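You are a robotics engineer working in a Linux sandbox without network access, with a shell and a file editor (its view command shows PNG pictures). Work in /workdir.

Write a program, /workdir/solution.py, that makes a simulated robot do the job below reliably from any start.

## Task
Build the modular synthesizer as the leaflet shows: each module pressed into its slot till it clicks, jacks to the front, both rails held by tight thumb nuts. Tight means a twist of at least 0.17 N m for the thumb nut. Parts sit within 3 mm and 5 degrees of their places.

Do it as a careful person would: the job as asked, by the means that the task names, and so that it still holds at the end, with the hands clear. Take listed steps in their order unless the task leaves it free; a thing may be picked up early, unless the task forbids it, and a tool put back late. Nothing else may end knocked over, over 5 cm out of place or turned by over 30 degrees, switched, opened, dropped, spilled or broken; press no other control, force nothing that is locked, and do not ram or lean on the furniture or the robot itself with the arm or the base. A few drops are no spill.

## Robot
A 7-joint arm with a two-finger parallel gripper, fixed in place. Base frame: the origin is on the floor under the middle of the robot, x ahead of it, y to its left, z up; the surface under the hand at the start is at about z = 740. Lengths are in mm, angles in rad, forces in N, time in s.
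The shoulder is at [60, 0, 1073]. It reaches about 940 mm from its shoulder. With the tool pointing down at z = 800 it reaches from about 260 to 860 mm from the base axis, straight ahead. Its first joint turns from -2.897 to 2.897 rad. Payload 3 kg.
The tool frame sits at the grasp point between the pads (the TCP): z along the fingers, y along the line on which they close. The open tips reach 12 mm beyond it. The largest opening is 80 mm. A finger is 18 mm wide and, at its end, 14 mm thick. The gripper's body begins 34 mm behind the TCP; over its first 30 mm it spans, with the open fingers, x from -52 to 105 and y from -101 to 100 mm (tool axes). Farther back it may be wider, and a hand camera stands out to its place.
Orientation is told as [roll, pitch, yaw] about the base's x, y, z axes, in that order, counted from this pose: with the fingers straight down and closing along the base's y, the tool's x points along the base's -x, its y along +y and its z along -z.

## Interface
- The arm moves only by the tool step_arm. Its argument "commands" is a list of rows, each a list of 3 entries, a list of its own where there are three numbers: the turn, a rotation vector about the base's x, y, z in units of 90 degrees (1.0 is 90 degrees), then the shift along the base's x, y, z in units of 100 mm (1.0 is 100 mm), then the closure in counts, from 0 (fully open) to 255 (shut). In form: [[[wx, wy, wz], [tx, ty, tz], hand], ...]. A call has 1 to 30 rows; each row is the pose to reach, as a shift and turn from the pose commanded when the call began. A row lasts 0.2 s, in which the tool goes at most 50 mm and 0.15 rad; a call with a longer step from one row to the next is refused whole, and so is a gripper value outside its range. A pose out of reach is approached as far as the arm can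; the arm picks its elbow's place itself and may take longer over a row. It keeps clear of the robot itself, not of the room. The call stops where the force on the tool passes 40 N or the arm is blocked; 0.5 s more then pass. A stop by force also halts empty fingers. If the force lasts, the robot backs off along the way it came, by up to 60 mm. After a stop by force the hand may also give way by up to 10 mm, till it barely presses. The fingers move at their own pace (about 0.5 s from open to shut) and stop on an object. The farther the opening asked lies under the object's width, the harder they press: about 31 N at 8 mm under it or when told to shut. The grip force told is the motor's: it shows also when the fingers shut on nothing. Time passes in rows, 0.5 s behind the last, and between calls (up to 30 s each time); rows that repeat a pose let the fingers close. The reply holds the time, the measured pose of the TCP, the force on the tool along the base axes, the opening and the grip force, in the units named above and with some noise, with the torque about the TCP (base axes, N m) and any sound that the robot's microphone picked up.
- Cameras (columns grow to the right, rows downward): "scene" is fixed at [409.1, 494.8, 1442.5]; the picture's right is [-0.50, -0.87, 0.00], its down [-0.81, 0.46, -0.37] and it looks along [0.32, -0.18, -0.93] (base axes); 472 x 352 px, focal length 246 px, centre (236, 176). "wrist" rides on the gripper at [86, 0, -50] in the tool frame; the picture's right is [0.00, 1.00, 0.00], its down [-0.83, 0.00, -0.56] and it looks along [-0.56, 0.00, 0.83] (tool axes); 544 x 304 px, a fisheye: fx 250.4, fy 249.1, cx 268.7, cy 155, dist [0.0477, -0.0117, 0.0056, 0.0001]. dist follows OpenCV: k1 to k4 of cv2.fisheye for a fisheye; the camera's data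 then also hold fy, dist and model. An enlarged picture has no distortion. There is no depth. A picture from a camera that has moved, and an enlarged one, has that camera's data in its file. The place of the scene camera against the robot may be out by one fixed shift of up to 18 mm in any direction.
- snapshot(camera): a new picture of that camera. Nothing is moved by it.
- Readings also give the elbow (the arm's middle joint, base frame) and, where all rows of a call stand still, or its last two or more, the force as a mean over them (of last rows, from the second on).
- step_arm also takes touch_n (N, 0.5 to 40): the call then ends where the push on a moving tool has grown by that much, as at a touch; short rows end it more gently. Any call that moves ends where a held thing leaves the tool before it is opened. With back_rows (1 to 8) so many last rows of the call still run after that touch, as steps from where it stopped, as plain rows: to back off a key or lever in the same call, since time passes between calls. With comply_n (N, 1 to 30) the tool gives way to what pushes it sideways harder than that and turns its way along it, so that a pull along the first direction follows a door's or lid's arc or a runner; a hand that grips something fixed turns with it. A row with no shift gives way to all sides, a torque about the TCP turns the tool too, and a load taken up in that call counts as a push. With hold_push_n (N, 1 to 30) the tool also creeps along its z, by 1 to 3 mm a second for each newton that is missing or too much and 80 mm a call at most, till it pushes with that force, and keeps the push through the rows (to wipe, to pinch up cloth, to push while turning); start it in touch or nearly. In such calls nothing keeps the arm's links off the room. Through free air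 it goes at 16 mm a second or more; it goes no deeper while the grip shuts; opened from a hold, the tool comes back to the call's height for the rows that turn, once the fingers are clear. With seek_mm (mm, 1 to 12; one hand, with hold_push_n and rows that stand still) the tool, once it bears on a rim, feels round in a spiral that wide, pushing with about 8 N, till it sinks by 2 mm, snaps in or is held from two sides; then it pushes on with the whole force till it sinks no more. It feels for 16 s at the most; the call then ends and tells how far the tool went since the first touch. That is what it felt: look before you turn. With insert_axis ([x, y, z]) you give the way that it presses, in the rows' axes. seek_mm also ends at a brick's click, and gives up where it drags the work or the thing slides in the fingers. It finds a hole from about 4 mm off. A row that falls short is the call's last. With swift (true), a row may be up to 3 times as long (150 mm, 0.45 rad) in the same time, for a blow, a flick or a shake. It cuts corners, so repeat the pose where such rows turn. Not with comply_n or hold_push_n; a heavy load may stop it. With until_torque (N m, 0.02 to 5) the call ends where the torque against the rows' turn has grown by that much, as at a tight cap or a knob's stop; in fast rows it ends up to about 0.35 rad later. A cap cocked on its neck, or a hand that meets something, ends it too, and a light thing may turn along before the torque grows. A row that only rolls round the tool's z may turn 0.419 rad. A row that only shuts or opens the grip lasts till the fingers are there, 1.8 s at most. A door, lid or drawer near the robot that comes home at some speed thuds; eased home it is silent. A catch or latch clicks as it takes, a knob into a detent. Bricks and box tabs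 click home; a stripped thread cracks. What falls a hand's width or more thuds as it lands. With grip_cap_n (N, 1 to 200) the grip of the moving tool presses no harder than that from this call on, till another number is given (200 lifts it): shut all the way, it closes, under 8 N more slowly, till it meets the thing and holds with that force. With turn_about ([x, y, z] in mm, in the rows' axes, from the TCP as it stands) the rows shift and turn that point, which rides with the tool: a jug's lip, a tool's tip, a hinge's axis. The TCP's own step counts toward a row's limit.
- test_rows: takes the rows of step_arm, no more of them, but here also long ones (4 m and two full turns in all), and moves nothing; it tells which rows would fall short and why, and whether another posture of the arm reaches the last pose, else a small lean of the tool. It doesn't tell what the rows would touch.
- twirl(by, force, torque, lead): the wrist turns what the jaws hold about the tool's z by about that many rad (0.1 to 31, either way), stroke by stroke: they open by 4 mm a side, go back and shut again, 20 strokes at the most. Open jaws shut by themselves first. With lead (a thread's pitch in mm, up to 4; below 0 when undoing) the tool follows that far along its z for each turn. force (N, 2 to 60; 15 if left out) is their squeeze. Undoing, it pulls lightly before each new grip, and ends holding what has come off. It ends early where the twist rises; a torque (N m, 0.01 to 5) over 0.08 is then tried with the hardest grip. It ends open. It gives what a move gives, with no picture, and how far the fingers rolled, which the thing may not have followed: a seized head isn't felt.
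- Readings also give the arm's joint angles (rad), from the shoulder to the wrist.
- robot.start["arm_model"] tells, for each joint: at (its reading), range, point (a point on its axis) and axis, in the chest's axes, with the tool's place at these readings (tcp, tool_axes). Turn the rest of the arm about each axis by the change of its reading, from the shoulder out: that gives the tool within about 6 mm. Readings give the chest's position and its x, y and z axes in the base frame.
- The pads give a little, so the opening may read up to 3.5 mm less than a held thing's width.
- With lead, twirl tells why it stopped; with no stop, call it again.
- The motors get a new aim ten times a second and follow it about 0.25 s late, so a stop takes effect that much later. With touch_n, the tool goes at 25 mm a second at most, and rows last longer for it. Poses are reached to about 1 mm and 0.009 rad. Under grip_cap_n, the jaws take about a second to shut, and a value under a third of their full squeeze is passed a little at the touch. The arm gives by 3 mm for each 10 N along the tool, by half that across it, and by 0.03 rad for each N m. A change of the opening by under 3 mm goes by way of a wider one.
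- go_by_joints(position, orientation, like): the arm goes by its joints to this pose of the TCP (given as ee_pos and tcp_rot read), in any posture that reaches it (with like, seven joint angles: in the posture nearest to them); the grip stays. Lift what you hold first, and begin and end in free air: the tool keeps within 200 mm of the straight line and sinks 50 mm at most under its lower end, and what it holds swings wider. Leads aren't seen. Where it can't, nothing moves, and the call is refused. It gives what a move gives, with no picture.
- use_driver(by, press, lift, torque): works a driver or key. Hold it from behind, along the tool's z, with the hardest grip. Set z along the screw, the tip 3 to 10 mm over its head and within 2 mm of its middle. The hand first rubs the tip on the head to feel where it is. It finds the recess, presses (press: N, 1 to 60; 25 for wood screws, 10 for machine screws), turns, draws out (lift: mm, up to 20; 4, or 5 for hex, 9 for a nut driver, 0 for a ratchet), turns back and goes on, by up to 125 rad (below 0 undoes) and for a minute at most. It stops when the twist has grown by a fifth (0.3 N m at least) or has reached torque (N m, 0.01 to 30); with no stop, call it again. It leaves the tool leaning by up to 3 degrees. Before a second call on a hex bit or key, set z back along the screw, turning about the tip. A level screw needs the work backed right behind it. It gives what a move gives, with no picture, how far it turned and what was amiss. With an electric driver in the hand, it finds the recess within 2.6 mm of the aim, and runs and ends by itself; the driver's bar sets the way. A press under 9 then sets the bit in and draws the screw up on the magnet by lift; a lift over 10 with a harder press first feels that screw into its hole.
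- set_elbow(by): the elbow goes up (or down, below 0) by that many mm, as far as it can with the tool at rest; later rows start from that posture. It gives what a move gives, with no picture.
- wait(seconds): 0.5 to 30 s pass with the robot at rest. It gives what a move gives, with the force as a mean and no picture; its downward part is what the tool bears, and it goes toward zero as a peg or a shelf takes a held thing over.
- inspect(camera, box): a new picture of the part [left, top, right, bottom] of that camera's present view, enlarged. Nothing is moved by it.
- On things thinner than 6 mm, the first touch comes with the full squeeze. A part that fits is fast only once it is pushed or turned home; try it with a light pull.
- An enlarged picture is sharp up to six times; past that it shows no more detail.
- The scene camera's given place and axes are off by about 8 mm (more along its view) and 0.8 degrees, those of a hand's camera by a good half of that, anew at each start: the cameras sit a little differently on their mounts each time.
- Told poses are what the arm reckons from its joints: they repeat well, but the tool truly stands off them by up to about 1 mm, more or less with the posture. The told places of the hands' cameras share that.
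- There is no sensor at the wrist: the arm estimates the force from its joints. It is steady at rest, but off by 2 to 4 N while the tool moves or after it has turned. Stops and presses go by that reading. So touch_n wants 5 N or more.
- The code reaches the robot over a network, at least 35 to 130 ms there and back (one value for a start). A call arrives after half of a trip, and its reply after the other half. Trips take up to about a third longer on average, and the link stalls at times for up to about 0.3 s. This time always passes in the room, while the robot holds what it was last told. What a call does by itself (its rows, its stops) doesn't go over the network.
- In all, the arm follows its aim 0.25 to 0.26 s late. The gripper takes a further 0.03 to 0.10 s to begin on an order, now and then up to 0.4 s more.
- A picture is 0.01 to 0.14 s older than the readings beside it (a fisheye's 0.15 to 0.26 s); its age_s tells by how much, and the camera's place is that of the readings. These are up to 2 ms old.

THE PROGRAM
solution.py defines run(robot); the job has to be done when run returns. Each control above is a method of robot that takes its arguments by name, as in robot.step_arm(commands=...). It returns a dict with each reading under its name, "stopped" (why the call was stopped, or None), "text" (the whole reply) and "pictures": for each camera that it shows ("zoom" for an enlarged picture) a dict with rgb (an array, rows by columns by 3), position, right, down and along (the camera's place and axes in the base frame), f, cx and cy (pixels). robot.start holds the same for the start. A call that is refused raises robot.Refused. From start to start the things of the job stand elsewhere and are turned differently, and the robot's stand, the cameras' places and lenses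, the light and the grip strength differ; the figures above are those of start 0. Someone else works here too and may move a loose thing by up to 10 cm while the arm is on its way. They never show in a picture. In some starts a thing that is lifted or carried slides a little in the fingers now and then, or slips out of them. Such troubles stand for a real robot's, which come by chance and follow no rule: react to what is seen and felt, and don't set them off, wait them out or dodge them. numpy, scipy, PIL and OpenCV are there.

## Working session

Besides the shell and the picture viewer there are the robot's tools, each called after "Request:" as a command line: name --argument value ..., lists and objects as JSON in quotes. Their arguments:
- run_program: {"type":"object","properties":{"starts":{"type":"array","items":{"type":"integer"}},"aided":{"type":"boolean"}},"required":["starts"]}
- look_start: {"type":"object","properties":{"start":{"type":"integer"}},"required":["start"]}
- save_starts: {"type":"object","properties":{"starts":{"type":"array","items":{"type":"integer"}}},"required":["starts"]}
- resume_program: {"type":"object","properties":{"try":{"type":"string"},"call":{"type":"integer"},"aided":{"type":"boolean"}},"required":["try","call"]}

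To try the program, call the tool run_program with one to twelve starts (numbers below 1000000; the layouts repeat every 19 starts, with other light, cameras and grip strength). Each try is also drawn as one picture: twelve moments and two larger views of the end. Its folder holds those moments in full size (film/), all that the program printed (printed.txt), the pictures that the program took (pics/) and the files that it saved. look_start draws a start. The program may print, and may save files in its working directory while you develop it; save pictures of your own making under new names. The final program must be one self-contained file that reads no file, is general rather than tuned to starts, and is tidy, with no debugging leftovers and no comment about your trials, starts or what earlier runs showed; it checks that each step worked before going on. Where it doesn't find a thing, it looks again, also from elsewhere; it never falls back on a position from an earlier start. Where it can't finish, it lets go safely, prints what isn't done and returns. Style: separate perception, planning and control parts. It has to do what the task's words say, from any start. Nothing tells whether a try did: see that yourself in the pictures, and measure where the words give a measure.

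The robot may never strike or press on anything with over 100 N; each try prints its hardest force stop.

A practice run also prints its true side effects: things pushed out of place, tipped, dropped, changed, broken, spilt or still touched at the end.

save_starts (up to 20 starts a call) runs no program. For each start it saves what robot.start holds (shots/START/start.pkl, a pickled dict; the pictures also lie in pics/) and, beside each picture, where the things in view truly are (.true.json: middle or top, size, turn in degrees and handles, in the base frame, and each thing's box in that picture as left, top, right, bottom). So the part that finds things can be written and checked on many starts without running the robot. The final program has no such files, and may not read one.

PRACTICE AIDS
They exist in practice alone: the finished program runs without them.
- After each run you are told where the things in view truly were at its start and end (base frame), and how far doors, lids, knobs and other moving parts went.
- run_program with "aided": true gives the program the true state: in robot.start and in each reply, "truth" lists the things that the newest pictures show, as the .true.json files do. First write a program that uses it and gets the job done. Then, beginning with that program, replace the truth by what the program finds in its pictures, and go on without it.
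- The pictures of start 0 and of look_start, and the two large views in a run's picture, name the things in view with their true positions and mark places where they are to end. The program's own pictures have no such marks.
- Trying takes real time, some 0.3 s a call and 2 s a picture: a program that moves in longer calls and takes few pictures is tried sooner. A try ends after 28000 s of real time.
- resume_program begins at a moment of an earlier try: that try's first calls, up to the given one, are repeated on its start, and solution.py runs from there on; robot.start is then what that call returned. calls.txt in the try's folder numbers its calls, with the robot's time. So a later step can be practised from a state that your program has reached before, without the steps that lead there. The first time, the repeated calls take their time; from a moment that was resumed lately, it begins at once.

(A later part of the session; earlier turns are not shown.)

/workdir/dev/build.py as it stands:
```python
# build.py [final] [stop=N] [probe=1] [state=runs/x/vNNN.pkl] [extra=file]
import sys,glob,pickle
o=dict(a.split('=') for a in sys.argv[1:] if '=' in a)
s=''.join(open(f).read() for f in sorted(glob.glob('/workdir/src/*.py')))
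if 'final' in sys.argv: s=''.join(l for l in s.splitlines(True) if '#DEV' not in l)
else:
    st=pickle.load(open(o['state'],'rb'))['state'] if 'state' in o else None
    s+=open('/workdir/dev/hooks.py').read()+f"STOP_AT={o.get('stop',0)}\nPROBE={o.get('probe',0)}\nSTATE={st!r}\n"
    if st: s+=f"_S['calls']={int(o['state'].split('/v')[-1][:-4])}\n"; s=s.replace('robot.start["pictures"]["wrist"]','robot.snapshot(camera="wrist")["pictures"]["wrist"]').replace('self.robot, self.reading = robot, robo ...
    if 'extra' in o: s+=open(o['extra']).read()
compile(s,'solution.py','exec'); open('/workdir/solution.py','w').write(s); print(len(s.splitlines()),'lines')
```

```bash
cd /workdir && cat src/30_vision.py src/32_search.py
```

```text
# ======================================================================== perception

def sample(image, pixels):
    """The image's values at sub-pixel places."""
    flat = pixels.reshape(-1, 2).astype(np.float32)
    padded = np.resize(flat, (len(flat) // 1024 + 1, 1024, 2))
    values = cv2.remap(image, padded, None, cv2.INTER_LINEAR, borderMode=cv2.BORDER_REPLICATE)
    return values.reshape(-1, image.shape[2])[:len(flat)].reshape(*pixels.shape[:-1], image.shape[2])


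class View:
    """A picture of the wrist camera, with the pose and opening of the hand that took it."""

    DIRECTIONS = 12

    def __init__(self, picture, tool, gap, mount):
        self.rgb = np.ascontiguousarray(picture["rgb"], np.uint8)
        self.size = np.array(self.rgb.shape[1::-1])
        self.focal = np.array([picture["f"], picture.get("fy", picture["f"])], float)
        self.centre = np.array([picture["cx"], picture["cy"]]) - 0.5
        self.fisheye = picture.get("dist")
        axes = np.c_[picture["right"], picture["down"], picture["along"]]
        self.told = pose(picture["position"], turn(turn_vector(axes)))
        self.tool, self.gap = tool, gap
        self.set_mount(mount)
        shade = np.log(cv2.GaussianBlur(self.rgb.astype(np.float32), (0, 0), 0.7) + 20)
        self.slopes = [cv2.Scharr(shade, -1, *order) / 32 for order in ((1, 0), (0, 1))]
        self._nearness = None

    def set_mount(self, mount):
        self.frame = self.told @ mount
        self.eye = self.frame[:3, 3]

    def project(self, points):
        local = (points - self.eye) @ self.frame[:3, :3]
        flat = local[..., :2] / np.maximum(local[..., 2:], 1.0)
        if self.fisheye is not None:
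            radius = np.maximum(length(flat), 1e-9)
            angle = np.arctan(radius)
            flat = flat * (angle * np.polyval([*self.fisheye[::-1], 1], angle ** 2) / radius)[..., None]
        return flat * self.focal + self.centre

    def local_rays(self, pixels):
        flat = (np.reshape(pixels, (-1, 2)) - self.centre) / self.focal
        if self.fisheye is not None and len(flat):
            flat = cv2.fisheye.undistortPoints(flat[None], np.eye(3), np.array(self.fisheye, float))[0]
        return unit(np.c_[flat, np.ones(len(flat))]).reshape(*np.shape(pixels)[:-1], 3)

    def at_height(self, pixels, z):
        """Where the pixels' rays meet the level z."""
        rays = self.local_rays(pixels) @ self.frame[:3, :3].T
        return self.eye + rays * ((z - self.eye[2]) / np.minimum(rays[..., 2], -0.02))[..., None]

    def contains(self, pixels, border=3):
        return ((pixels > border) & (pixels < self.size - 1 - border)).all(-1)

    def sees(self, points, others=()):
        """Whether the points are in the picture, with no finger or other thing before them."""
        seen = self.contains(self.project(points))
        screens = [(finger_solids(self.gap), self.tool, 0.7)] + [(o.shape.solids, o.frame, -0.7) for o in others]
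        for solids, frame, grow in screens:
            back = inverse(frame)
            seen[seen] = ~solids.hide(carry(back, points[seen]), carry(back, self.eye), grow)
        return seen

    def edges_across(self, pixels, normals, reach):
        """Offsets and qualities of the picture's edges along each normal."""
        steps = np.arange(-reach - 1, reach + 2.0)
        places = pixels[:, None] + steps[:, None] * normals[:, None]
        slope_x, slope_y = (sample(slope, places) for slope in self.slopes)
        nx, ny = normals[:, :1, None], normals[:, 1:, None]
        across, along = length(slope_x * nx + slope_y * ny), length(slope_y * nx - slope_x * ny)
        before, middle, after = across[:, :-2], across[:, 1:-1], across[:, 2:]
        peak = (middle > before) & (middle >= after)
        offsets = steps[1:-1] + peak * 0.5 * (after - before) / np.maximum(2 * middle - before - after, 1e-6)
        contrast = np.maximum(middle - 1.5 * along[:, 1:-1] - 0.008, 0)
        return offsets, peak * contrast / (contrast + 0.04)

    def nearness(self):
        """For each edge direction, a half-size map of how near such an edge is."""
        if self._nearness is None:
            slope_x, slope_y = self.slopes
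            thin = cv2.Canny(*((slope * 2000).astype(np.int16) for slope in self.slopes), 25, 60, L2gradient=True) > 0
            angle = 0.5 * np.arctan2(2 * (slope_x * slope_y).sum(2), (slope_x ** 2 - slope_y ** 2).sum(2))
            layers = []
            for index in range(self.DIRECTIONS):
                alike = thin & (abs(wrap(angle + np.pi / 2 - index * np.pi / self.DIRECTIONS, np.pi)) < 0.27)
                far = cv2.distanceTransform((~alike).astype(np.uint8), cv2.DIST_L2, 3)[::2, ::2]
                near = np.exp(-0.5 * (np.minimum(far, 50) / (self.focal[0] / 110)) ** 2).astype(np.float32)
                layers.append(near - 0.7 * cv2.GaussianBlur(near, (0, 0), 10))
            self._nearness = np.array(layers)
        return self._nearness

    def edge_support(self, points, tangents):
        """How well picture edges back each edge sample; 0 outside the picture."""
        pixels = self.project(points)
        way = self.project(points + tangents) - pixels
        layer = np.rint(np.arctan2(way[..., 1], way[..., 0]) * self.DIRECTIONS / np.pi).astype(int) % self.DIRECTIONS
        cell = np.rint(np.clip(pixels, 0, self.size - 2) / 2).astype(int)
        inside = self.contains(pixels)
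        return self.nearness()[layer, cell[..., 1], cell[..., 0]] * inside, inside

    def segments(self, shortest):
        """Straight edges of the picture, as pairs of pixels."""
        shade = np.log(self.rgb + np.float32(20)) * 97 - 290
        found = [np.zeros((0, 2, 2))]
        for channel in (0, 2):
            lines = cv2.createLineSegmentDetector().detect(shade[..., channel].clip(0, 255).astype(np.uint8))[0]
            if lines is not None:
                found.append(lines.reshape(-1, 2, 2))
        found = np.vstack(found)
        return found[length(found[:, 1] - found[:, 0]) > shortest * self.focal[0]]


ANY_WAY = (20, 20, 20, 0.3, 0.3, 0.3)
UPRIGHT = (20, 20, 20, 1e-5, 1e-5, 0.3)
LEVEL = (20, 20, 1.0, 1e-5, 1e-5, 0.3)
NEARBY = (1, 1, 1, 1e-5, 1e-5, 0.01)
GOOD_MATCH, POOR_MATCH = 0.42, 0.3


def edge_evidence(shape, frame, view, others, reach):
    """For each visible edge sample: its pixel shift per change of pose, and the picture edges near it."""
    samples = shape.outline(carry(inverse(frame), view.eye))
    points, tangents = carry(frame, samples[:, :3]), samples[:, 3:] @ frame[:3, :3].T
    seen = view.contains(view.project(points)) if others is None else view.sees(points, others)
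    seen &= length(np.cross(unit(points - view.eye), tangents)) > 0.25
    points, pixels = points[seen], view.project(points[seen])
    normals = unit(view.project(points + 0.1 * tangents[seen]) - pixels)[:, ::-1] * [1, -1]
    gain = np.stack([((view.project(points + 0.1 * axis) - pixels) * normals).sum(1) * 10 for axis in (X, Y, Z)], 1)
    return (np.c_[gain, np.cross(points - frame[:3, 3], gain)], *view.edges_across(pixels, normals, reach))


def fit(shape, frame, views, others=(), freedom=ANY_WAY, spreads=(4, 2, 1), least_seen=0.45):
    """Pulls a pose onto the pictures' edges; gives it with the share of its outline that is matched.

    freedom tells how far the pose may plausibly move along and about the base axes."""
    start, stiffness = frame, np.diag(1 / np.square(freedom))
    for spread in spreads:
        evidence = [edge_evidence(shape, frame, view, others, round(2.5 * spread + 1)) for view in views]
        gain, offsets, quality = (np.vstack(column) for column in zip(*evidence))
        if len(gain) < 12:
            return frame, 0.0
        drift = np.r_[frame[:3, 3] - start[:3, 3], turn_vector(frame[:3, :3] @ start[:3, :3].T)]
        change = np.zeros(6)
        for width in spread * np.geomspace(1, 0.55, 8):
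            weight = quality ** 2 * np.exp(-0.5 * ((offsets - (gain @ change)[:, None]) / width) ** 2)
            weight /= (weight.sum(1, keepdims=True) + 0.15) * (4 + width ** 2)
            change = np.linalg.solve(gain.T * weight.sum(1) @ gain + stiffness,
                                     gain.T @ (weight * offsets).sum(1) - stiffness @ drift)
        frame = pose(frame[:3, 3] + change[:3], turn(change[3:]) @ frame[:3, :3])
    slack = 0.8 + 0.2 * length(gain[:, :3])[:, None]
    matched = (quality * np.exp(-0.5 * ((offsets - (gain @ change)[:, None]) / slack) ** 2)).max(1)
    return frame, matched.sum() / max(len(matched), least_seen * len(shape.edges))


def matched_rays(views):
    """Features seen in two views each: the views' numbers and the two rays in the camera's frame."""
    detector = cv2.SIFT_create(1500, contrastThreshold=0.02, enable_precise_upscale=True)
    features = {}
    for number, view in enumerate(views):
        keys, marks = detector.detectAndCompute(view.rgb, None)
        if len(keys) > 2:
            features[number] = view.local_rays([key.pt for key in keys]), np.sqrt(marks / marks.sum(1, keepdims=True))
    numbers, rays = [], []
    for first, second in itertools.combinations(features, 2):
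        for best, next_best in cv2.BFMatcher().knnMatch(features[first][1], features[second][1], 2):
            if best.distance < 0.75 * next_best.distance:
                numbers.append((first, second))
                rays.append((features[first][0][best.queryIdx], features[second][0][best.trainIdx]))
    return np.array(numbers, int).reshape(-1, 2), np.reshape(rays, (-1, 2, 3))


def pads_in_camera(views):
    """Where the point between the open pads lies in the camera's frame."""
    gap, edges = np.median([view.gap for view in views]), []
    for side in SIDES:
        inner, seam, outer = (side * (gap / 2 + depth) for depth in (0.5, 9, 14.05))
        edges += [line((x, inner, z), (x, seam, z), 1) for x, z in ((-9, -5.4), (9, -5.4), (9, 9.3))]
        edges += [line((9, seam, -5), (9, seam, 9), 1), line((9, outer, -3.4), (9, outer, 7.3), 2)]
    pads = Shape(Solids([box(1, 1, (99, 100))]), np.vstack(edges))
    shifts = grid(*[np.arange(-12, 12.1, 1)] * 3)
    support = sum(view.edge_support(carry(view.tool, pads.edges[::2, :3] + shifts[:, None]),
                                    pads.edges[::2, 3:] @ view.tool[:3, :3].T)[0].sum(1) for view in views)
    start = pose(shifts[support.argmax()])
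    fits = [fit(pads, view.tool @ start, [view], None, (2, 2, 2, 1e-4, 1e-4, 1e-4), (2, 1))[0] for view in views]
    return np.median([carry(inverse(view.frame), frame[:3, 3]) for view, frame in zip(views, fits)], 0)


def calibrate(views):
    """Finds how the camera sits on its mount; gives that and the scene points that showed it."""
    numbers, rays = matched_rays(views)
    tools = np.array([view.tool for view in views])
    in_tool = np.array([inverse(view.tool) @ view.told for view in views])
    tcp = np.mean([inverse(camera)[:3, 3] for camera in in_tool], 0)
    doubts = np.repeat([(5, 0.01)] + [(0.5, 0.001)] * len(views), 3, axis=1)

    def errors(guess):
        """The mount's error, then that of the arm's told pose in each view."""
        return np.array([pose(row[:3], turn(row[3:])) for row in guess.reshape(-1, 6) * doubts])

    def cross(guess):
        mount, *slips = errors(guess)
        cameras = (tools @ slips @ in_tool @ mount)[numbers]
        eyes, ways = cameras[..., :3, 3], (cameras[..., :3, :3] @ rays[..., None])[..., 0]
        normal, points = np.cross(ways[:, 0], ways[:, 1]), meeting_point(eyes, ways)
        depths = ((points[:, None] - eyes) * ways).sum(2)
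        miss = ((eyes[:, 1] - eyes[:, 0]) * unit(normal)).sum(1) / length(depths) * 400
        return miss, points, (depths.min(1) > 120) & (depths.max(1) < 700) & (length(normal) > 0.12)

    def solve(guess, scale, pads=None):
        def residuals(trial):
            pinned = [] if pads is None else 10 * (carry(errors(trial)[0], pads) - tcp)
            miss = cross(trial)[0] / scale
            return np.r_[np.sign(miss) * scale * np.sqrt(np.log1p(miss ** 2)), trial, pinned]
        guess = least_squares(residuals, guess, max_nfev=12).x
        for view in views:
            view.set_mount(errors(guess)[0])
        return guess

    guess = np.zeros(doubts.size)
    miss, _, sound = cross(guess)
    numbers, rays = numbers[sound & (abs(miss) < 14)], rays[sound & (abs(miss) < 14)]
    if len(numbers) < 40:
        return None, None
    guess = solve(guess, 2)
    for scale in (1, 0.6):
        guess = solve(guess, scale, pads_in_camera(views))
    miss, points, _ = cross(guess)
    return errors(guess)[0], points[abs(miss) < 1.5]


def find_leaflet(points, case):
    """The leaflet's page as a slab, from the scene points that stand up behind the case."""
    local = carry(inverse(case.frame), points)
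    local = local[(local[:, 0] > 100) & (local[:, 0] < 400) & (local[:, 2] > 15)]
    terms, best = np.c_[np.ones(len(local)), local[:, 1:]], np.zeros(len(local), bool)
    picks = np.random.default_rng(0).integers(0, len(local), (200, 3)) if len(local) else []
    for three in picks:
        on_page = abs(terms @ np.linalg.lstsq(terms[three], local[three, 0])[0] - local[:, 0]) < 4
        best = max(best, on_page, key=np.sum)
    if best.sum() < 25:
        return None
    foot, skew, lean = np.linalg.lstsq(terms[best], local[best, 0])[0]
    middle = np.mean(np.percentile(local[best, 1], (1, 99)))
    behind, across = unit(np.array([1, -skew, -lean])), unit(np.array([skew, 1, 0]))
    page = pose((foot + skew * middle, middle, 0), np.c_[behind, across, np.cross(behind, across)])
    return Thing("leaflet", LEAFLET, case.frame @ page)


def level_lines(views, z):
    """The pictures' straight edges, taken to lie at the height z."""
    return np.vstack([view.at_height(view.segments(0.06), z) for view in views])


def spatial_lines(views, floor):
    """The pictures' straight edges, each placed in space where the other pictures back it best."""
    heights = grid(*[floor + np.arange(-12, 120, 4)] * 2)
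    shares = np.linspace(0.05, 0.95, 8)[:, None]
    found = [np.zeros((0, 2, 3))]
    for view in views:
        for segment in view.segments(0.09):
            ends = view.at_height(segment[None], heights)
            way = (ends[:, 1] - ends[:, 0])[:, None]
            points = ends[:, :1] + shares * way
            support = sum(other.edge_support(points, unit(way))[0].mean(1).clip(0) ** 2
                          for other in views if other is not view)
            if support.max() > 0.5:
                found.append(ends[[(support + 0.05 * (heights[:, 0] == heights[:, 1])).argmax()]])
    return np.vstack(found)


def poses_along(shape, lines, rolls):
    """All poses that lay one of the shape's long edges on one of the lines."""
    half = shape.long_edges[0][0]
    spans = length(lines[:, 1] - lines[:, 0])
    lines = lines[(spans > 0.35 * half) & (spans < 2 * half + 15)]
    _, distinct = np.unique(np.rint(np.sort(lines, 1).reshape(-1, 6) / 6), axis=0, return_index=True)
    frames = [np.zeros((0, 4, 4))]
    for start, end in lines[distinct]:
        along = unit(end - start)
        across = unit(np.cross(Z, along))
        rotations = np.c_[along, across, np.cross(along, across)] @ turn(np.outer(rolls, X))
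        slack = max(half - length(end - start) / 2, 0)
        slides = np.linspace(-slack, slack, int(slack / 2) + 1)
        anchors = np.array([(x, y, z) for _, y, z in shape.long_edges for x in slides])
        batch = np.tile(np.eye(4), (len(rotations), len(anchors), 1, 1))
        batch[..., :3, :3] = rotations[:, None]
        batch[..., :3, 3] = (start + end) / 2 - anchors @ rotations.transpose(0, 2, 1)
        frames.append(batch.reshape(-1, 4, 4))
    return np.vstack(frames)


def likeliest(shape, frames, views, count):
    """The distinct poses whose sketch the pictures back best."""
    def support(frames, sketch):
        axes = frames[:, :3, :3].transpose(0, 2, 1).astype(np.float32)
        points, tangents = sketch[:, :3] @ axes + frames[:, None, :3, 3], sketch[:, 3:] @ axes
        backing, inside = np.sum([np.mean(view.edge_support(points, tangents), 2) for view in views], 0)
        return backing / (inside + 0.5)

    if not len(frames):
        return []
    for sketch, kept in ((shape.sketch[::3], 20000), (shape.sketch, 4000)):
        scores = np.concatenate([support(batch, sketch) for batch in np.array_split(frames, len(frames) // 5000 + 1)])
        frames = frames[np.argsort(-scores)[:kept]]
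    chosen = []
    while len(frames) and len(chosen) < count:
        chosen.append(frames[0])
        alike = (length(frames[:, :3, 3] - frames[0, :3, 3]) < 9) & (frames[:, :3, 2] @ frames[0, :3, 2] > 0.9)
        frames = frames[~alike]
    return chosen


def distinct(things, apart):
    """The best matched of the things, with none nearer to another than apart."""
    kept = []
    for thing in sorted(things, key=lambda t: -t.match):
        if all(length(thing.middle - other.middle) > apart for other in kept):
            kept.append(thing)
    return kept


def colour_at(points, views, others=()):
    """The logarithm of the middle colour that the views show at the points."""
    colours = np.vstack([sample(view.rgb, view.project(points))[view.sees(points, others)] for view in views])
    return np.log(np.median(colours, 0) + 8.0) if len(colours) else np.full(3, np.nan)


def find_case(view):
    """The empty case in a first, uncalibrated picture, its front toward the robot."""
    found = []
    for error in (-10, 0, 10):
        lines = level_lines([view], TABLE_HEIGHT + BOARD_THICKNESS + CHEEK_TOP + error)
        lines = lines[length(lines[:, 0] - view.eye) < 700]
        for frame in likeliest(CASE, poses_along(CASE, lines, [0]), [view], 4):
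            frame = frame @ HALF_TURN if frame[:2, 0] @ frame[:2, 3] < 0 else frame
            found.append(Thing("case", CASE, *fit(CASE, frame, [view], (), (20, 20, 10, 1e-5, 1e-5, 0.3))))
    whole = [case for case in found if view.sees(carry(case.frame, CASE.sketch[:, :3])).mean() > 0.6]
    return max(whole, key=lambda case: case.match, default=None)


PANEL_HUES = {"oscillator": (1.0, -0.06), "filter": (0.17, -0.99), "envelope": (-0.6, 0.8), "delay": (-0.83, -0.55)}


def module_name(frame, views, others):
    """Which module it is, by the colours of its panel and knob; None if they fit no module."""
    others = [*others, Thing("module", ANY_MODULE, frame)]
    spots = grid((-62, -56, -28, -22, 22, 27, 45, 62), (-15, -8, 0, 8, 15), [PANEL_TOP])
    panel = colour_at(carry(frame, spots), views, others)
    knob = colour_at(carry(frame, grid((-7, -4, -1), (-5, 0, 5), [KNOB_TOP])), views, others)
    hue, knob_lighter = panel[::2] - panel[1], knob.mean() - panel.mean()
    if knob_lighter > 0.3 and length(hue) < 0.4:
        return "noise"
    if length(hue) > 0.18:
        return max(PANEL_HUES, key=lambda name: hue @ PANEL_HUES[name])
    return "output" if knob_lighter < -0.3 else None


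def is_brass(colours):
    red, green, blue = np.moveaxis(colours, -1, 0)
    return ((red + green) / 2 - blue > 0.3) & (red - green > -0.3) & (red - green < 0.45) & (green - blue > red - green)


def level_if_near(thing, views, others, heights):
    """The thing fitted again as lying flat, if it nearly does so at one of the heights."""
    frame = thing.frame
    if tilt(frame) > 0.1 or min(abs(frame[2, 3] - z) for z in heights) > 4:
        return thing
    z = min(heights, key=lambda z: abs(frame[2, 3] - z))
    flat = pose([*frame[:2, 3], z], turn(Z * heading(frame)))
    flat = Thing(thing.name, thing.shape, *fit(thing.shape, flat, views, others, LEVEL, (2, 1)))
    return flat if flat.match > thing.match - 0.05 else thing


def clear_of(frames, shape, others):
    """The poses whose middle is not inside another thing."""
    middles = frames[:, :3] @ [*(shape.solids.low + shape.solids.high) / 2, 1]
    free = np.ones(len(frames), bool)
    for other in others:
        local = carry(inverse(other.frame), middles)
        near = ((local > other.shape.solids.low - 2) & (local < other.shape.solids.high + 2)).all(1)
        free[near] &= other.shape.solids.distance(local[near]) > 2
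    return frames[free]


def find_modules(views, floor, others, fallen=False):
    """Modules that stand on the board; with fallen, those in any attitude."""
    lines = spatial_lines(views, floor) if fallen else level_lines(views, floor + PANEL_TOP)
    frames = poses_along(ANY_MODULE, lines, np.radians(np.arange(-100, 101, 10)) if fallen else [0])
    found = []
    for frame in likeliest(ANY_MODULE, clear_of(np.vstack([frames, frames @ HALF_TURN]), ANY_MODULE, others), views, 24):
        fits = [fit(ANY_MODULE, way, views, others, ANY_WAY if fallen else LEVEL) for way in (frame, frame @ HALF_TURN)]
        frame, match = max(fits, key=lambda result: result[1])
        name = module_name(frame, views, others) if match > GOOD_MATCH - 0.05 else None
        if name:
            found += [Thing(name, MODULES[name], *fit(MODULES[name], way, views, others, ANY_WAY, (2, 1)))
                      for way in (frame, frame @ HALF_TURN)]
    return [level_if_near(module, views, others, [floor]) for module in distinct(found, 28) if module.match > GOOD_MATCH]


def find_rails(views, floor, others, fallen=False):
    """Rails that lie on their rests; with fallen, those in any attitude."""
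    lines = spatial_lines(views, floor) if fallen else level_lines(views, floor + RAIL_REST + RAIL_THICKNESS)
    frames = poses_along(RAIL, lines, np.radians(np.arange(-90, 91, 22.5)) if fallen else [0])
    found = []
    for frame in likeliest(RAIL, clear_of(frames, RAIL, others), views, 30):
        found.append(Thing("rail", RAIL, *fit(RAIL, frame, views, others, ANY_WAY if fallen else LEVEL)))
    if fallen:
        found += [Thing("rail", RAIL, *fit(RAIL, rail.frame @ pose(rotation=turn(X * roll)), views, others))
                  for rail in distinct(found, 10)[:6] for roll in np.radians((45, 90, 135))]
    rails = []
    for rail in distinct(found, 10):
        if rail.frame[2, 2] < 0:
            rail.frame = rail.frame @ pose(rotation=turn(X * np.pi))
        alone = all(length(carry(inverse(other.frame), rail.middle) / (280, 12, 12)) > 1 for other in rails)
        ends_match = fit(RAIL_ENDS, rail.frame, views, others, NEARBY, (1,))[1]
        if alone and rail.match > GOOD_MATCH + 0.05 and ends_match > POOR_MATCH - 0.1:
            rails.append(rail)
    return [level_if_near(rail, views, others, [floor + RAIL_REST + RAIL_THICKNESS / 2]) for rail in rails]


def find_nuts(views, floor, others, fallen=False):
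    """Nuts that lie flat on the board; with fallen, those at any height and in any attitude."""
    heights = floor + (np.arange(-4, 90, 3) if fallen else np.array([NUT_HEIGHT - 1]))
    masks = [is_brass(np.log(cv2.blur(view.rgb, (5, 5)) + 8.0)).astype(np.float32) for view in views]
    masks = [cv2.blur(mask, (15, 15))[..., None] for mask in masks]
    spots = np.vstack([view.at_height(np.argwhere(mask[::3, ::3, 0] > 0.45)[:, None, ::-1] * 3.0, heights).reshape(-1, 3)
                       for view, mask in zip(views, masks)])
    votes = np.array([(sample(mask, view.project(spots))[:, 0] > 0.35) & view.contains(view.project(spots))
                      & (length(spots - view.eye) < 450) for view, mask in zip(views, masks)])
    spots = spots[votes.sum(0) > fallen]
    spots = spots[np.unique(np.rint(spots / 2.5) @ (1e8, 1e4, 1), return_index=True)[1]]
    leans = [np.zeros(3)] + [turn(Z * way) @ X * lean for lean in ((0.5, 1.0, np.pi / 2) if fallen else ())
                             for way in np.arange(0, 6.2, np.pi / 6)]
    found = []
    for rotation in turn(leans):
        frames = np.tile(pose(rotation=rotation), (len(spots), 1, 1))
        frames[:, :3, 3] = spots - rotation[:, 2] * (NUT_HEIGHT - 1)
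        for frame in likeliest(NUT, clear_of(frames, NUT, others), views, 12 if rotation[2, 2] == 1 else 3):
            nut = Thing("nut", NUT, *fit(NUT, frame, views, others, ANY_WAY if fallen else LEVEL))
            if nut.match > GOOD_MATCH + 0.1:
                found.append(nut)
    return [level_if_near(nut, views, others, [floor, floor - BOARD_THICKNESS]) for nut in distinct(found, 18)]
```

```bash
cd /workdir && cat src/34_bench.py src/40_planning.py src/50_control.py
```

```text
FINDERS = {"rail": find_rails, "nut": find_nuts, **dict.fromkeys(LEAFLET_ORDER, find_modules)}


def refit(thing, views, others, freedom=ANY_WAY, slack=0.0):
    """The thing's pose and match in new pictures, if it has shifted by up to slack on the level."""
    starts = [thing.frame]
    if slack:
        steps = np.arange(-slack, slack + 1, 2)
        starts += likeliest(thing.shape, np.array([shifted(thing.frame, s) for s in grid(steps, steps, [0])]), views, 2)
    fits = [fit(thing.shape, start, views, others, freedom) for start in starts]
    return Thing(thing.name, thing.shape, *max(fits, key=lambda result: result[1]))


def recognise(thing, views, others, heights):
    """The thing as close pictures show it, or None if they show no such thing there."""
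    freedom = LEVEL if tilt(thing.frame) < 0.01 else ANY_WAY
    seen = refit(thing, views, others, freedom, 8)
    if thing.name in MODULES:
        turned = refit(Thing(thing.name, thing.shape, seen.frame @ HALF_TURN), views, others, freedom)
        note("turned", turned.match)  #DEV
        seen = max(seen, turned, key=lambda candidate: candidate.match)
    seen = level_if_near(seen, views, others, heights)
    note("confirm", thing.name, seen.middle, diff(seen.frame, thing.frame), seen.match, error(seen))  #DEV
    if seen.match < GOOD_MATCH or thing.name in MODULES and module_name(seen.frame, views, others) != thing.name:
        return None
    return seen


def is_still_there(thing, view, others):
    """Whether the part of the thing that a close picture shows is where it should be."""
    frame, match = fit(thing.shape, thing.frame, [view], others, (2, 2, 2, 0.02, 0.02, 0.02), (8, 4, 2), 0.02)
    note("still", diff(frame, thing.frame), match)  #DEV
    return match == 0 or match > POOR_MATCH and length(frame[:3, 3] - thing.frame[:3, 3]) < 5


def refit_in_hand(thing, view):
    """The held thing's pose, allowing for a slide and a swing between the pads."""
    shape, steps = thing.shape, np.arange(-10, 10.1, 1.0)
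    swings = turn(np.outer(np.arange(-0.48, 0.49, 0.03), Y))
    moves = np.array([pose(slide, swing) for swing in swings for slide in grid(steps, [0], steps)])
    starts = [thing.frame] + likeliest(shape, view.tool @ moves @ inverse(view.tool) @ thing.frame, [view], 2)
    fits = [fit(shape, start, [view], (), (3, 3, 3, 0.05, 0.05, 0.1), (6, 3, 1.5)) for start in starts]
    best = max(fits, key=lambda result: result[1])
    return Thing(thing.name, shape, *(best if best[1] > fits[0][1] + 0.03 else fits[0]))


class Bench:
    """What is known of the things on the table."""

    def __init__(self):
        self.case = self.case_home = self.leaflet = None
        self.loose, self.fitted = [], []

    @property
    def floor(self):
        return self.case.frame[2, 3]

    def things(self, *without):
        if self.case is None:
            return []
        fixed = [Thing("board", BOARD, self.case.frame), self.case, self.leaflet]
        return [thing for thing in fixed + self.fitted + self.loose if thing and thing not in without]

    def forget(self, thing):
        for group in (self.loose, self.fitted):
            if thing in group:
                group.remove(thing)

    def has_all(self, name):
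        return sum(thing.name == name for thing in self.loose + self.fitted) >= KIT[name]

    def rest_heights(self, thing):
        lift = RAIL_THICKNESS / 2 if thing.shape is RAIL else 0
        return [self.floor + lift + z for z in (0, -BOARD_THICKNESS, RAIL_REST)]

    def is_plausible(self, thing):
        """Whether the thing rests on something without being inside anything."""
        others, skin = self.things(thing), carry(thing.frame, thing.shape.solids.skin(4))
        return -3 < room_for(skin, others) < 4 and room_for(thing.middle[None], others) > 0.5

    def in_sight(self, thing, view):
        points = carry(thing.frame, thing.shape.sketch[:, :3])
        return length(thing.middle - view.eye) < 400 and view.sees(points, self.things(thing)).mean() > 0.7

    def move_case(self, frame):
        motion = frame @ inverse(self.case.frame)
        for thing in [self.case, *self.fitted]:
            thing.frame = motion @ thing.frame

    def track_case(self, views, *screens):
        """Follows the case's small shifts between its blocks."""
        if views:
            work, play = joined([self.case, *self.fitted]), (1, 1, 0.3, 1e-5, 1e-5, 0.004)
            frame, match = fit(work.shape, self.case_home, views, [*self.loose, *screens], play, least_seen=0.02)
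            note("case", frame[:3, 3], diff(frame, self.case_home), match, error(Thing("module case", CASE, frame)))  #DEV
            if match > POOR_MATCH:
                self.move_case(frame)

    def locate_case(self, views):
        """Finds the case and what is in it anew; tells whether it is near where it was."""
        work = refit(joined([self.case, *self.fitted]), views, self.loose, LEVEL, 24)
        note("located", work.frame[:3, 3], diff(work.frame, self.case_home), work.match)  #DEV
        if work.match > POOR_MATCH:
            self.case_home = work.frame
            self.move_case(work.frame)
        return work.match > POOR_MATCH

    def add(self, thing):
        """Takes a loose thing into the stock, which keeps the best matched up to the kit's number."""
        kin = sorted([thing, *(t for t in self.loose if t.name == thing.name)], key=lambda t: -t.match)
        wanted = KIT[thing.name] - sum(t.name == thing.name for t in self.fitted)
        self.loose = [t for t in self.loose if t not in kin] + kin[:wanted]

    def take_stock(self, views, finders, fallen=False):
        """Forgets loose things that have left their places, and adds those that the finders see."""
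        finders = list(finders)
        for thing in list(self.loose):
            showing = [view for view in views if self.in_sight(thing, view)]
            if showing:
                seen = refit(thing, showing, self.things(thing), (3, 3, 1, 0.01, 0.01, 0.05))
                if seen.match < GOOD_MATCH or length(seen.middle - thing.middle) > 3:
                    note("gone", thing.name, thing.middle, seen.match, seen.middle)  #DEV
                    self.forget(thing)
                    finders.append(FINDERS[thing.name])
        for finder in (find_modules, find_rails, find_nuts):
            for thing in finder(views, self.floor, self.things(), fallen) if finder in finders else []:
                note("found", thing.name, thing.middle, tilt(thing.frame), thing.match, self.is_plausible(thing))  #DEV
                if self.is_plausible(thing):
                    self.add(thing)


# ======================================================================== planning

DOWN = np.diag([-1.0, 1.0, -1.0])
SHOULDER, ARM_LENGTH = np.array([60.0, 0.0, 1073.0]), 719.0
WRIST_BEHIND, WRIST_ASIDE, WRIST_RANGE = 207.0, 88.0, (-1.8, 3.35)
PALM_SKIN = PALM.skin(7)
SURVEY_POSES = (((-90, 0, 256), 0, 0.25), ((-40, 255, 200), 0, 0.25), ((-50, 130, 176), -0.7, 0),
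                ((-30, 0, 176), 0, -0.3), ((-50, -130, 176), 0.7, 0), ((-40, -255, 200), 0, 0.25))
CASE_ANGLES = ((0.8, 0), (0, 0.25), (-0.8, 0))


def hand_rotation(yaw, pitch):
    return turn(Z * yaw) @ turn(Y * pitch) @ DOWN


def hand_pose(position, yaw=0.0, lean=(0, 0)):
    return pose(position, turn([*lean, 0]) @ turn(Z * yaw) @ DOWN)


def bearing(frame):
    return np.arctan2(frame[1, 3], frame[0, 3])


def hand_numbers(tool):
    """Position, yaw and lean of the hand, the yaw counted so that the wrist can take it."""
    up = -tool[:3, 2]
    lean = unit(np.cross(Z, up)) * np.arccos(np.clip(up[2], -1, 1))
    middle = bearing(tool) + np.mean(WRIST_RANGE)
    yaw = middle + wrap(heading(turn(-lean) @ tool[:3, :3] @ DOWN) - middle)
    return np.r_[tool[:3, 3], yaw, lean[:2]]


def between(start, goal, stride, swing=0.13):
    """Evenly spaced hand poses after start up to goal."""
    first, last = hand_numbers(start), hand_numbers(goal)
    way = last - first
    count = int(np.ceil(max(length(way[:3]) / stride, (abs(way[3]) + length(way[4:])) / swing, 1e-6)))
    return [hand_pose(n[:3], n[3], n[4:]) for n in np.linspace(first, last, count + 1)[1:]]


def spare_reach(tool):
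    """How much farther the arm could stretch with the hand in that pose."""
    shoulder = carry(inverse(tool), SHOULDER)
    return ARM_LENGTH - np.hypot(length(shoulder[:2]) - WRIST_ASIDE, shoulder[2] + WRIST_BEHIND)


def strain(tool):
    return max(0.0, 20 - spare_reach(tool)) / 100


def suits_arm(tool):
    numbers = hand_numbers(tool)
    yaw_suits = WRIST_RANGE[0] < numbers[3] - bearing(tool) < WRIST_RANGE[1]
    return yaw_suits and length(numbers[4:]) < 1.05 and spare_reach(tool) > 2


@functools.cache
def finger_skin(gap):
    return finger_solids(gap).skin(3.5)


def hand_room(tool, gap, obstacles):
    """The hand's clearance beyond the least that it needs."""
    return min(room_for(carry(tool, finger_skin(round(gap))), obstacles) - 1.0,
               room_for(carry(tool, PALM_SKIN), obstacles) - 3.0)


def route(start, goal, gap, obstacles, load=None):
    """Waypoints of the lowest clear way up, across and down; load is a held thing's skin in the tool's frame."""
    def is_clear(tool, margin):
        return (load is None or room_for(carry(tool, load), obstacles) > margin) and hand_room(tool, gap, obstacles) > margin

    if all(is_clear(tool, 12) for tool in between(start, goal, 12, 0.1)):
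        return [goal]
    for rise in np.arange(0, 200, 4):
        z = max(start[2, 3], goal[2, 3]) + rise
        over_start, over_goal = (shifted(end, Z * (z - end[2, 3])) for end in (start, goal))
        if all(is_clear(tool, 6) for tool in [over_start] + between(over_start, over_goal, 10, 0.08)):
            return [over_start, over_goal, goal]
    return None


def lookout(camera, target, distance, yaw=0.0, pitch=0.0):
    """The hand pose whose camera has the target in the part of its picture that the fingers leave free."""
    rotation = hand_rotation(yaw, pitch)
    sight = camera[:3, 3] + distance * unit(camera[:3, 2] - 0.12 * camera[:3, 1])
    return pose(target - rotation @ sight, rotation)


def search_spots(case, near):
    """Where to look for a missing thing, and whether for a fallen one: the board first, then the table round it."""
    def nearest_first(spots):
        return sorted(carry(case.frame, spots), key=lambda spot: length(spot - near))

    board = grid((-10, -120), (265, -265, 0), [0])
    table = [*grid([-290], (0, 260, -260), [0]), *grid((-120, 80), (470, -470), [0]), *grid([130], (300, -300, 0), [0])]
    return [(spot, False) for spot in nearest_first(board)] + [(spot, True) for spot in nearest_first([*board, *table])]


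@dataclass
class Seat:
    """A part's place in the case's frame.

    The part meets the case at depth over that place, passes through the poses way_in, and is let go at release."""
    name: str
    frame: np.ndarray
    depth: float
    release: float
    way_in: list = field(default_factory=list)


def seat_of_module(name):
    """The module dips its front end into the slot and draws it to the wall before it is levelled."""
    frame, depth = pose((0, (2.5 - LEAFLET_ORDER.index(name)) * SLOT_PITCH, SLOT_FLOOR)), SLOT_RIM - SLOT_FLOOR
    way_in = [pose((x, 0, depth + z), turn(-Y * dip)) for x, z, dip in ((3, 7, 0.08), (3, 0, 0.08), (-1.5, 0, 0.08), (-1.5, -6, 0))]
    return Seat(name, frame, depth, 1.5, way_in + [pose(Z * (depth - 15))])


def seat_of_rail(end):
    frame = pose((STUD_X * end, 0, CHEEK_TOP + RAIL_THICKNESS / 2), turn(Z * np.pi / 2))
    return Seat("rail", frame, STUD_TOP - CHEEK_TOP, 9.0)


def seat_of_nut(end, side):
    """Where the nut rests on the start of its thread."""
    height = CHEEK_TOP + RAIL_THICKNESS + THREAD_TRAVEL
    return Seat("nut", pose((STUD_X * end, STUD_Y * side, height)), STUD_TOP - height, -4.0)


def symmetries(shape):
    """Turns that leave the shape as it is."""
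    if shape is RAIL:
        return [pose(rotation=turn(axis * np.pi)) for axis in (0 * X, X, Y, Z)]
    return [pose(rotation=turn(Z * spin)) for spin in np.arange(12 if shape is NUT else 1) * np.pi / 6]


def lies_at(thing, goal):
    """Whether the thing is at the goal, in any of the ways round that are alike."""
    misses = [inverse(goal @ way) @ thing.frame for way in symmetries(thing.shape)]
    spin = 0.3 if thing.shape is NUT else 0.04
    return any(length(miss[:3, 3]) < 4 and tilt(miss) < 0.1 and abs(heading(miss)) < spin for miss in misses)


@dataclass
class Grip:
    """The hand's pose to take a thing, and its pose in the thing's frame once it has shut."""
    tool: np.ndarray
    hold: np.ndarray
    width: float
    opening: float
    cost: float


def both_ways(angles):
    return [0] + [angle * side for angle in angles for side in SIDES]


def possible_grips(thing, exact):
    """Ways to take the thing between the pads, the plainest first; unless exact, also askew ones."""
    if thing.shape is RAIL:
        faces = [(turn(X * quarter * np.pi / 2), *((RAIL_THICKNESS, RAIL_WIDTH) if quarter % 2 == 0
                                                   else (RAIL_WIDTH, RAIL_THICKNESS))) for quarter in range(4)]
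        holds = [(face @ turn(Z * spin), height / 2 - 6.5, width, 0) for face, height, width in faces for spin in (0, np.pi)]
    else:
        tips, width = (2.3, NUT_WIDTH) if thing.shape is NUT else (PANEL_TOP + 5, KNOB_WIDTH)
        spins = np.arange(-12, 12) * np.pi / 12
        costs = abs(wrap(spins + heading(thing.frame))) if thing.shape is NUT else abs(spins) + abs(np.sin(2 * spins))
        holds = [(turn(Z * spin), tips, width, 0.03 * cost) for spin, cost in zip(spins, costs)]
    leans = [0.15, 0.3, 0.45] + ([] if exact else [0.6, 0.8, 1.0])
    rolls = [0.04] * (thing.shape is RAIL) + ([] if exact else [0.1, 0.15, 0.2] if thing.shape is NUT else [0.15, 0.3])
    rises = (0, 3, 6) if tilt(thing.frame) > 0.7 and thing.shape is not RAIL else (0,)
    grips = []
    for (face, tips, width, cost), lean, roll, rise in itertools.product(holds, both_ways(leans), both_ways(rolls), rises):
        height = tips + FINGERTIP * np.cos(lean) + 9 * abs(np.sin(lean)) + 27 * abs(roll) * (thing.shape is not RAIL)
        hold = pose(face[:, 2] * height + thing.frame[2, :3] * rise, face @ turn(Y * lean) @ DOWN)
        hold = hold @ pose(Z * 9, turn(X * roll)) @ pose(-Z * 9)
        tool = thing.frame @ hold
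        if suits_arm(tool):
            cost += lean ** 2 + 4 * roll ** 2 + 2 * (1 + tool[2, 2]) + 0.02 * rise + strain(tool)
            grips += [Grip(tool, hold, width, width + 14, cost), Grip(tool, hold, width, width + 6, cost + 0.06)]
    return sorted(grips, key=lambda grip: grip.cost)


def transfers(thing, grips, goals, obstacles, release):
    """Pairs of a grip and a goal for which the hand is clear both in taking the thing and in letting it go."""
    def is_clear(tool, gap, things):
        return all(hand_room(tool @ pose(-Z * back), gap, things) > 0 for back in (0, 8, 16, 30))

    def effort(start, end):
        return abs(hand_numbers(end)[3] - hand_numbers(start)[3]) + 10 * strain(end)

    for grip in grips:
        if is_clear(grip.tool, grip.opening, obstacles + [thing]):
            ends = [(effort(grip.tool, end @ grip.hold) + 0.2 * rank, end) for rank, goal in enumerate(goals)
                    for end in goal @ symmetries(thing.shape) if suits_arm(end @ grip.hold)]
            clear = (end for _, end in sorted(ends, key=lambda pair: pair[0])
                     if is_clear(shifted(end @ grip.hold, Z * max(release + 1, 3)), grip.width + 5, obstacles))
            yield from ((grip, end) for end in itertools.islice(clear, 2))


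def resting_places(thing, bench):
    """Free places on the board to set the thing down and take it anew, the nearest first."""
    if thing.shape is RAIL:
        flat = [pose((x, 0, RAIL_REST + RAIL_THICKNESS / 2), turn(Z * np.pi / 2)) for x in (-150, -135, -175)]
        places = flat + [place @ pose(Z * 4, turn(X * 0.7 * side)) for place in flat for side in SIDES]
    else:
        places = [pose((x, y * side, 0), turn(Z * spin)) for x in (-120, -50, 20) for y in (215, 265, 315)
                  for side in SIDES for spin in ((0,) if thing.shape is NUT else (0, np.pi / 2, -np.pi / 2, np.pi))]
    others, skin = bench.things(thing)[1:], thing.shape.solids.skin(8)
    free = [place for place in bench.case.frame @ places if room_for(carry(place, skin), others) > 15]
    return sorted(free, key=lambda place: length(place[:3, 3] - thing.middle) + 200 * tilt(place))[:16]


def turning_range(position, obstacles):
    """The widest span of yaws, up to one stroke's worth, through which the upright hand can turn there."""
    yaws = bearing(pose(position)) + np.arange(WRIST_RANGE[0] + 0.5, WRIST_RANGE[1] - 0.5, 0.1)
    clear = [room_for(carry(hand_pose(position, yaw), PALM_SKIN), obstacles) > 10 for yaw in yaws]
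    runs = [[yaw for _, yaw in run] for is_clear, run in itertools.groupby(zip(clear, yaws), lambda pair: pair[0]) if is_clear]
    widest = max(runs, key=len, default=yaws[:1])[:32]
    return widest[0], widest[-1]


# ======================================================================== control

class Setback(Exception):
    """A step went wrong in a way that looking again and trying anew may mend."""


class Arm:
    """The robot's motions, senses and wrist camera."""

    MOST_ROWS = 22

    def __init__(self, robot):
        self.robot, self.reading = robot, robot.start
        self.aim, self.opening, self.holding = self.tool, self.gap, False
        self.mount, self.sounds = np.eye(4), set()
        view = View(robot.start["pictures"]["wrist"], self.tool, self.gap, self.mount)
        self.camera = inverse(self.tool) @ view.told
        middle, half = view.size // 2, view.size.min() // 2 - 5
        self.field = [int(edge) for edge in (*(middle - half), *(middle + half))]

    @property
    def tool(self):
        return pose(self.reading["ee_pos"], Rotation.from_euler("xyz", self.reading["tcp_rot"]).as_matrix() @ DOWN)

    @property
    def gap(self):
        return min(self.reading["finger_gap"], WIDEST_GAP)

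    def row(self, shift=(0, 0, 0), rotation=(0, 0, 0), opening=None):
        closure = round(255 * (1 - (self.opening if opening is None else opening) / WIDEST_GAP))
        return [(np.array(rotation) / (np.pi / 2)).tolist(), (np.array(shift) / 100).tolist(), max(int(closure), 0)]

    def rows_to(self, tools):
        aim = self.aim
        return [self.row(tool[:3, 3] - aim[:3, 3], turn_vector(tool[:3, :3] @ aim[:3, :3].T)) for tool in tools]

    def read(self, reading, goal=None):
        """Takes in the reply to a call that was to end at the goal, or wherever it felt its way to."""
        self.reading, stopped = reading, reading["stopped"] or ""
        if "row's line" in stopped and goal is not None:
            way = unit(goal[:3, 3] - self.aim[:3, 3])
            self.aim = shifted(goal, way * (way @ (self.tool[:3, 3] - goal[:3, 3])))
        else:
            self.aim = self.tool if stopped or goal is None else goal
        for heard in re.findall(r"heard:(.*)", reading["text"]):
            self.sounds.update(re.findall(r"\w+", heard))
        logged(reading)  #DEV
        if self.holding and (self.gap < 3 or "left the tool" in stopped):
            self.holding = False
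            raise Setback("the part has slipped out of the fingers")

    def step(self, rows, goal, **options):
        self.read(self.robot.step_arm(commands=rows, **options), goal)
        if self.reading["stopped"] and "touch_n" not in options:
            raise Setback(f"the arm was {self.reading['stopped']}")

    def is_at(self, goal, within):
        miss = inverse(goal) @ self.tool
        return length(miss[:3, 3]) < within and length(turn_vector(miss[:3, :3])) < within / 100

    def follow(self, waypoints, stride=45):
        """Goes through the waypoints in free air and checks that it got there."""
        for within in (1.8, 4):
            legs = [(a, b) for a, b in zip([self.aim] + waypoints, waypoints) if not np.allclose(a, b)]
            tools = [tool for start, end in legs for tool in between(start, end, stride) + [end]]
            for first in range(0, len(tools), self.MOST_ROWS):
                batch = tools[first:first + self.MOST_ROWS]
                self.step(self.rows_to(batch), batch[-1])
            if self.is_at(waypoints[-1], within):
                return
            if length(np.array(self.reading["contact_force"])) > 12:
                raise Setback("the hand met something on its way")
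            note("RESYNC", diff(self.tool, self.aim))  #DEV
            self.aim, waypoints = self.tool, waypoints[-1:]
        raise Setback("the arm fell short of its aim")

    def feel(self, goal, force):
        """Creeps toward the goal; tells whether that much force stopped it."""
        stride = max(4.0, length(goal[:3, 3] - self.aim[:3, 3]) / self.MOST_ROWS)
        self.step(self.rows_to(between(self.aim, goal, stride)), goal, touch_n=force)
        return bool(self.reading["stopped"])

    def seek(self):
        """Bears down lightly and feels round until the held thing sinks."""
        self.read(self.robot.step_arm(commands=[self.row()] * 3, hold_push_n=6, seek_mm=6, insert_axis=[0, 0, -1]))

    def push(self, depth):
        """Aims that much deeper than what the hand is touching, and eases off again."""
        self.step([self.row(-Z * depth * share) for share in (0.25, 0.5, 0.75, 1, 1, 1, 1, 0.5, 0, 0)], self.aim)

    def set_fingers(self, opening, **options):
        self.opening, self.holding = opening, False
        self.step([self.row()] * 2, self.aim, **options)

    def grasp(self, width):
        """Shuts the fingers; tells whether they hold something of about that width."""
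        self.set_fingers(0, grip_cap_n=200)
        self.holding = abs(self.gap - width) < 3
        return self.holding

    def can_reach(self, *goals):
        tools = [self.aim]
        for goal in goals:
            tools += between(tools[-1], goal, 250, 0.8)
        try:
            return "fall short" not in self.robot.test_rows(commands=self.rows_to(tools[1:]))["text"]
        except self.robot.Refused:
            return False

    def look(self, wide=False):
        if wide:
            picture = self.robot.snapshot(camera="wrist")["pictures"]["wrist"]
        else:
            picture = self.robot.inspect(camera="wrist", box=self.field)["pictures"]["zoom"]
        keep(picture, self)  #DEV
        return View(picture, self.tool, self.gap, self.mount)

    def stroke(self, angle, sink):
        """Shuts the fingers, turns clockwise while sinking, opens them and turns back."""
        shares = np.linspace(0, 1, int(np.ceil(angle / 0.35)) + 1)
        rows = [self.row(-Z * sink * share, -Z * angle * share, 0) for share in [*shares, 1]]
        rows += [self.row(-Z * sink, -Z * angle * share) for share in shares[::-1]]
        self.step(rows, shifted(self.aim, -Z * sink), grip_cap_n=NUT_GRIP)

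    def twist(self, torque):
        """Turns what is between the fingers clockwise; tells whether the twist rose to the torque."""
        self.read(self.robot.twirl(by=1.0, force=NUT_GRIP, torque=torque, lead=THREAD_PITCH))
        self.opening = self.gap
        return "rose to the torque" in self.reading["text"]
```

```bash
cd /workdir && cat dev/hooks.py dev/x1.py dev/lg.sh dev/env.py dev/ed.py
```

```text
# ---- development hooks
import pickle,os,time
np.set_printoptions(suppress=True,precision=2,linewidth=200)
_S=dict(calls=0,truth=[],t=0)
def diff(a,b): return np.r_[a[:3,3]-b[:3,3],np.degrees(turn_vector(a[:3,:3]@b[:3,:3].T))]
def note(*a):
    with open('log.txt','a') as f: print(_S['calls'],'t%.0f'%_S['t'],*[round(float(x),2) if isinstance(x,(float,np.floating)) else x for x in a],file=f)
def logged(r):
    _S['t']=r['time_s']
    extra=[l for l in r['text'].split('\n') if l.split(':')[0] not in('time_s','ee_pos','tcp_rot','contact_force','ft_torque','finger_gap','grasp_force','joint angles','elbow','chest position','chest axes','pictures','mean force',"joints allow a turn about the tool's z of")]
    note('   .',r['ee_pos'],r['tcp_rot'],'F',r.get('mean force',r['contact_force']),'Tz',r['ft_torque'][2],'g',r['finger_gap'],r['grasp_force'],*extra)
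def _true(t):
    key={'nut':'thumb','rail':'clamp'}.get(t.name,t.name)
    return min([x for x in _S['truth'] if x['name'].startswith(key)],key=lambda x:length(t.middle-x['centre']),default=None)
def error(t):
    x=_true(t)
    return '' if x is None else f"| err {t.middle-x['centre']} yaw {x['yaw']} tilt {x['tilt']}"
def keep(picture,arm):
    p=dict(picture); p.pop('rgb')
    pickle.dump(dict(pic=p,tool=arm.tool,gap=arm.gap,mount=arm.mount,truth=_S['truth'],state=_state(_S['A'])),open('v%03d.pkl'%_S['calls'],'wb'))
def probe(arm,nut):
    if _S['truth'] and os.path.exists('/workdir/dev/PROBE') or _S['truth'] and PROBE:
        arm.robot.snapshot(camera='wrist'); note('probe',error(nut))
class spy:
    def __init__(s,r): s.r=r; s.start=r.start; s.Refused=r.Refused
    def __getattr__(s,n):
        def f(**k):
            _S['calls']+=1; r=getattr(s.r,n)(**k)
            if r.get('pictures'): _S['truth']=r.get('truth',[])
            if n=='test_rows' and 'short' in r['text']: note('   unreachable',r['text'][:150])
            return r
        return f
def _state(A):
    b=A.bench; L=lambda ts:[(t.name,t.frame.round(5).tolist(),float(t.match)) for t in ts if t]
    return dict(mount=A.arm.mount.round(6).tolist(),case=L([b.case]),leaflet=L([b.leaflet]),loose=L(b.loose),fitted=L(b.fitted),left=_S.get('left'),last=None if A.lost_at is None else list(map(float,A.lost_at)))
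def bench_from(st):
    b=Bench(); SH=dict(MODULES,rail=RAIL,nut=NUT,case=CASE,leaflet=LEAFLET); L=lambda k:[Thing(n,SH[n],np.array(f),m) for n,f,m in st[k]]
    b.case=(L('case')+[None])[0]; b.case_home=b.case and b.case.frame; b.leaflet=(L('leaflet')+[None])[0]; b.loose=L('loose'); b.fitted=L('fitted'); return b
def checkpoint(A,steps):
    _S['left']=len(steps)
    if STOP_AT and len(steps)<=STOP_AT: steps.clear()
def resume(A,steps):
    _S['A']=A; _S['left']=len(steps)
    if STATE:
        A.bench=bench_from(STATE); A.arm.mount=np.array(STATE['mount']); A.lost_at=STATE['last'] and np.array(STATE['last']); _S['left']=STATE['left']
        return steps[len(steps)-STATE['left']:]
    return steps
def run(robot):
    robot=spy(robot); A=Assembler(robot); resume(A,list(A.steps())); arm=A.arm
    seat=seat_of_module('delay'); goal=A.bench.case.frame@seat.frame
    thing=A.find('delay',goal[:3,3]); grip,goal=A.plan(thing,[goal],seat); A.take(thing,grip)
    for off in ((0,0),(-2,0),(2,0),(-3,0),(3,0),(0,1),(0,-1),(1.5,1.5),(-1.5,-1.5),(0,0)):
        v=A.carry_over(A.bench.case.frame@seat.frame,seat.depth+9); A.bench.track_case(v,A.in_hand())
        goal=shifted(A.bench.case.frame@seat.frame,(*off,0))
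        st=[arm.feel(goal@w@A.hold,9) for w in seat.way_in[:3]]
        st+=[any(arm.feel(goal@w@A.hold,9) for w in seat.way_in[3:]+[pose(Z*12)])]
        print(off,st,round(A.height_over(goal),1),arm.reading['contact_force'],arm.reading['tcp_rot'])
        arm.feel(shifted(arm.aim,Z*(seat.depth+12-A.height_over(goal))),30)
#!/bin/bash
# lg.sh run pattern nlines [all]
f=/workdir/runs/$1/log.txt
if [ -n "$4" ]; then cat $f; else grep -v '^[0-9]* t[0-9]*    \.' $f; fi | grep -v ' turned 0' | awk "/$2/{f=1} f" | sed 's/the force on the tool changed by as much as was asked.*/TOUCH/; s/  */ /g; s/the commanded pose.*//' | cut -c1-${W:-170} | head -$3
import glob
for f in sorted(glob.glob('/workdir/src/*.py'))+['/workdir/dev/common.py']: exec(compile(open(f).read(),f,'exec'))
REF=pickle.load(open('/workdir/dev/refined.pkl','rb'))[1]
def sub(p,*pairs):
    p='/workdir/src/'+p; s=open(p).read()
    for a,b in zip(pairs[::2],pairs[1::2]):
        assert s.count(a)==1,(s.count(a),a)
        s=s.replace(a,b)
    open(p,'w').write(s)
```

```bash
cd /workdir && cat > src/00_head.py <<'EOF'
"""Builds the modular synthesizer: six modules, two rails and four thumb nuts.

Perception fits edge models of the parts to pictures of the wrist camera, planning chooses grips
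and ways that keep the hand clear, and control drives the arm. The job, at the end, runs the
steps in order, checks each of them and looks again when one goes wrong.

Lengths are in mm and angles in rad; poses are 4 x 4 matrices, in the base frame unless told otherwise.
"""
EOF
python3 dev/build.py final && awk 'length>125' solution.py | wc -l && python3 -m pyflakes solution.py; cp solution.py dev/final_a.py
```

```text
1638 lines
2
python3.13: No module named pyflakes
```

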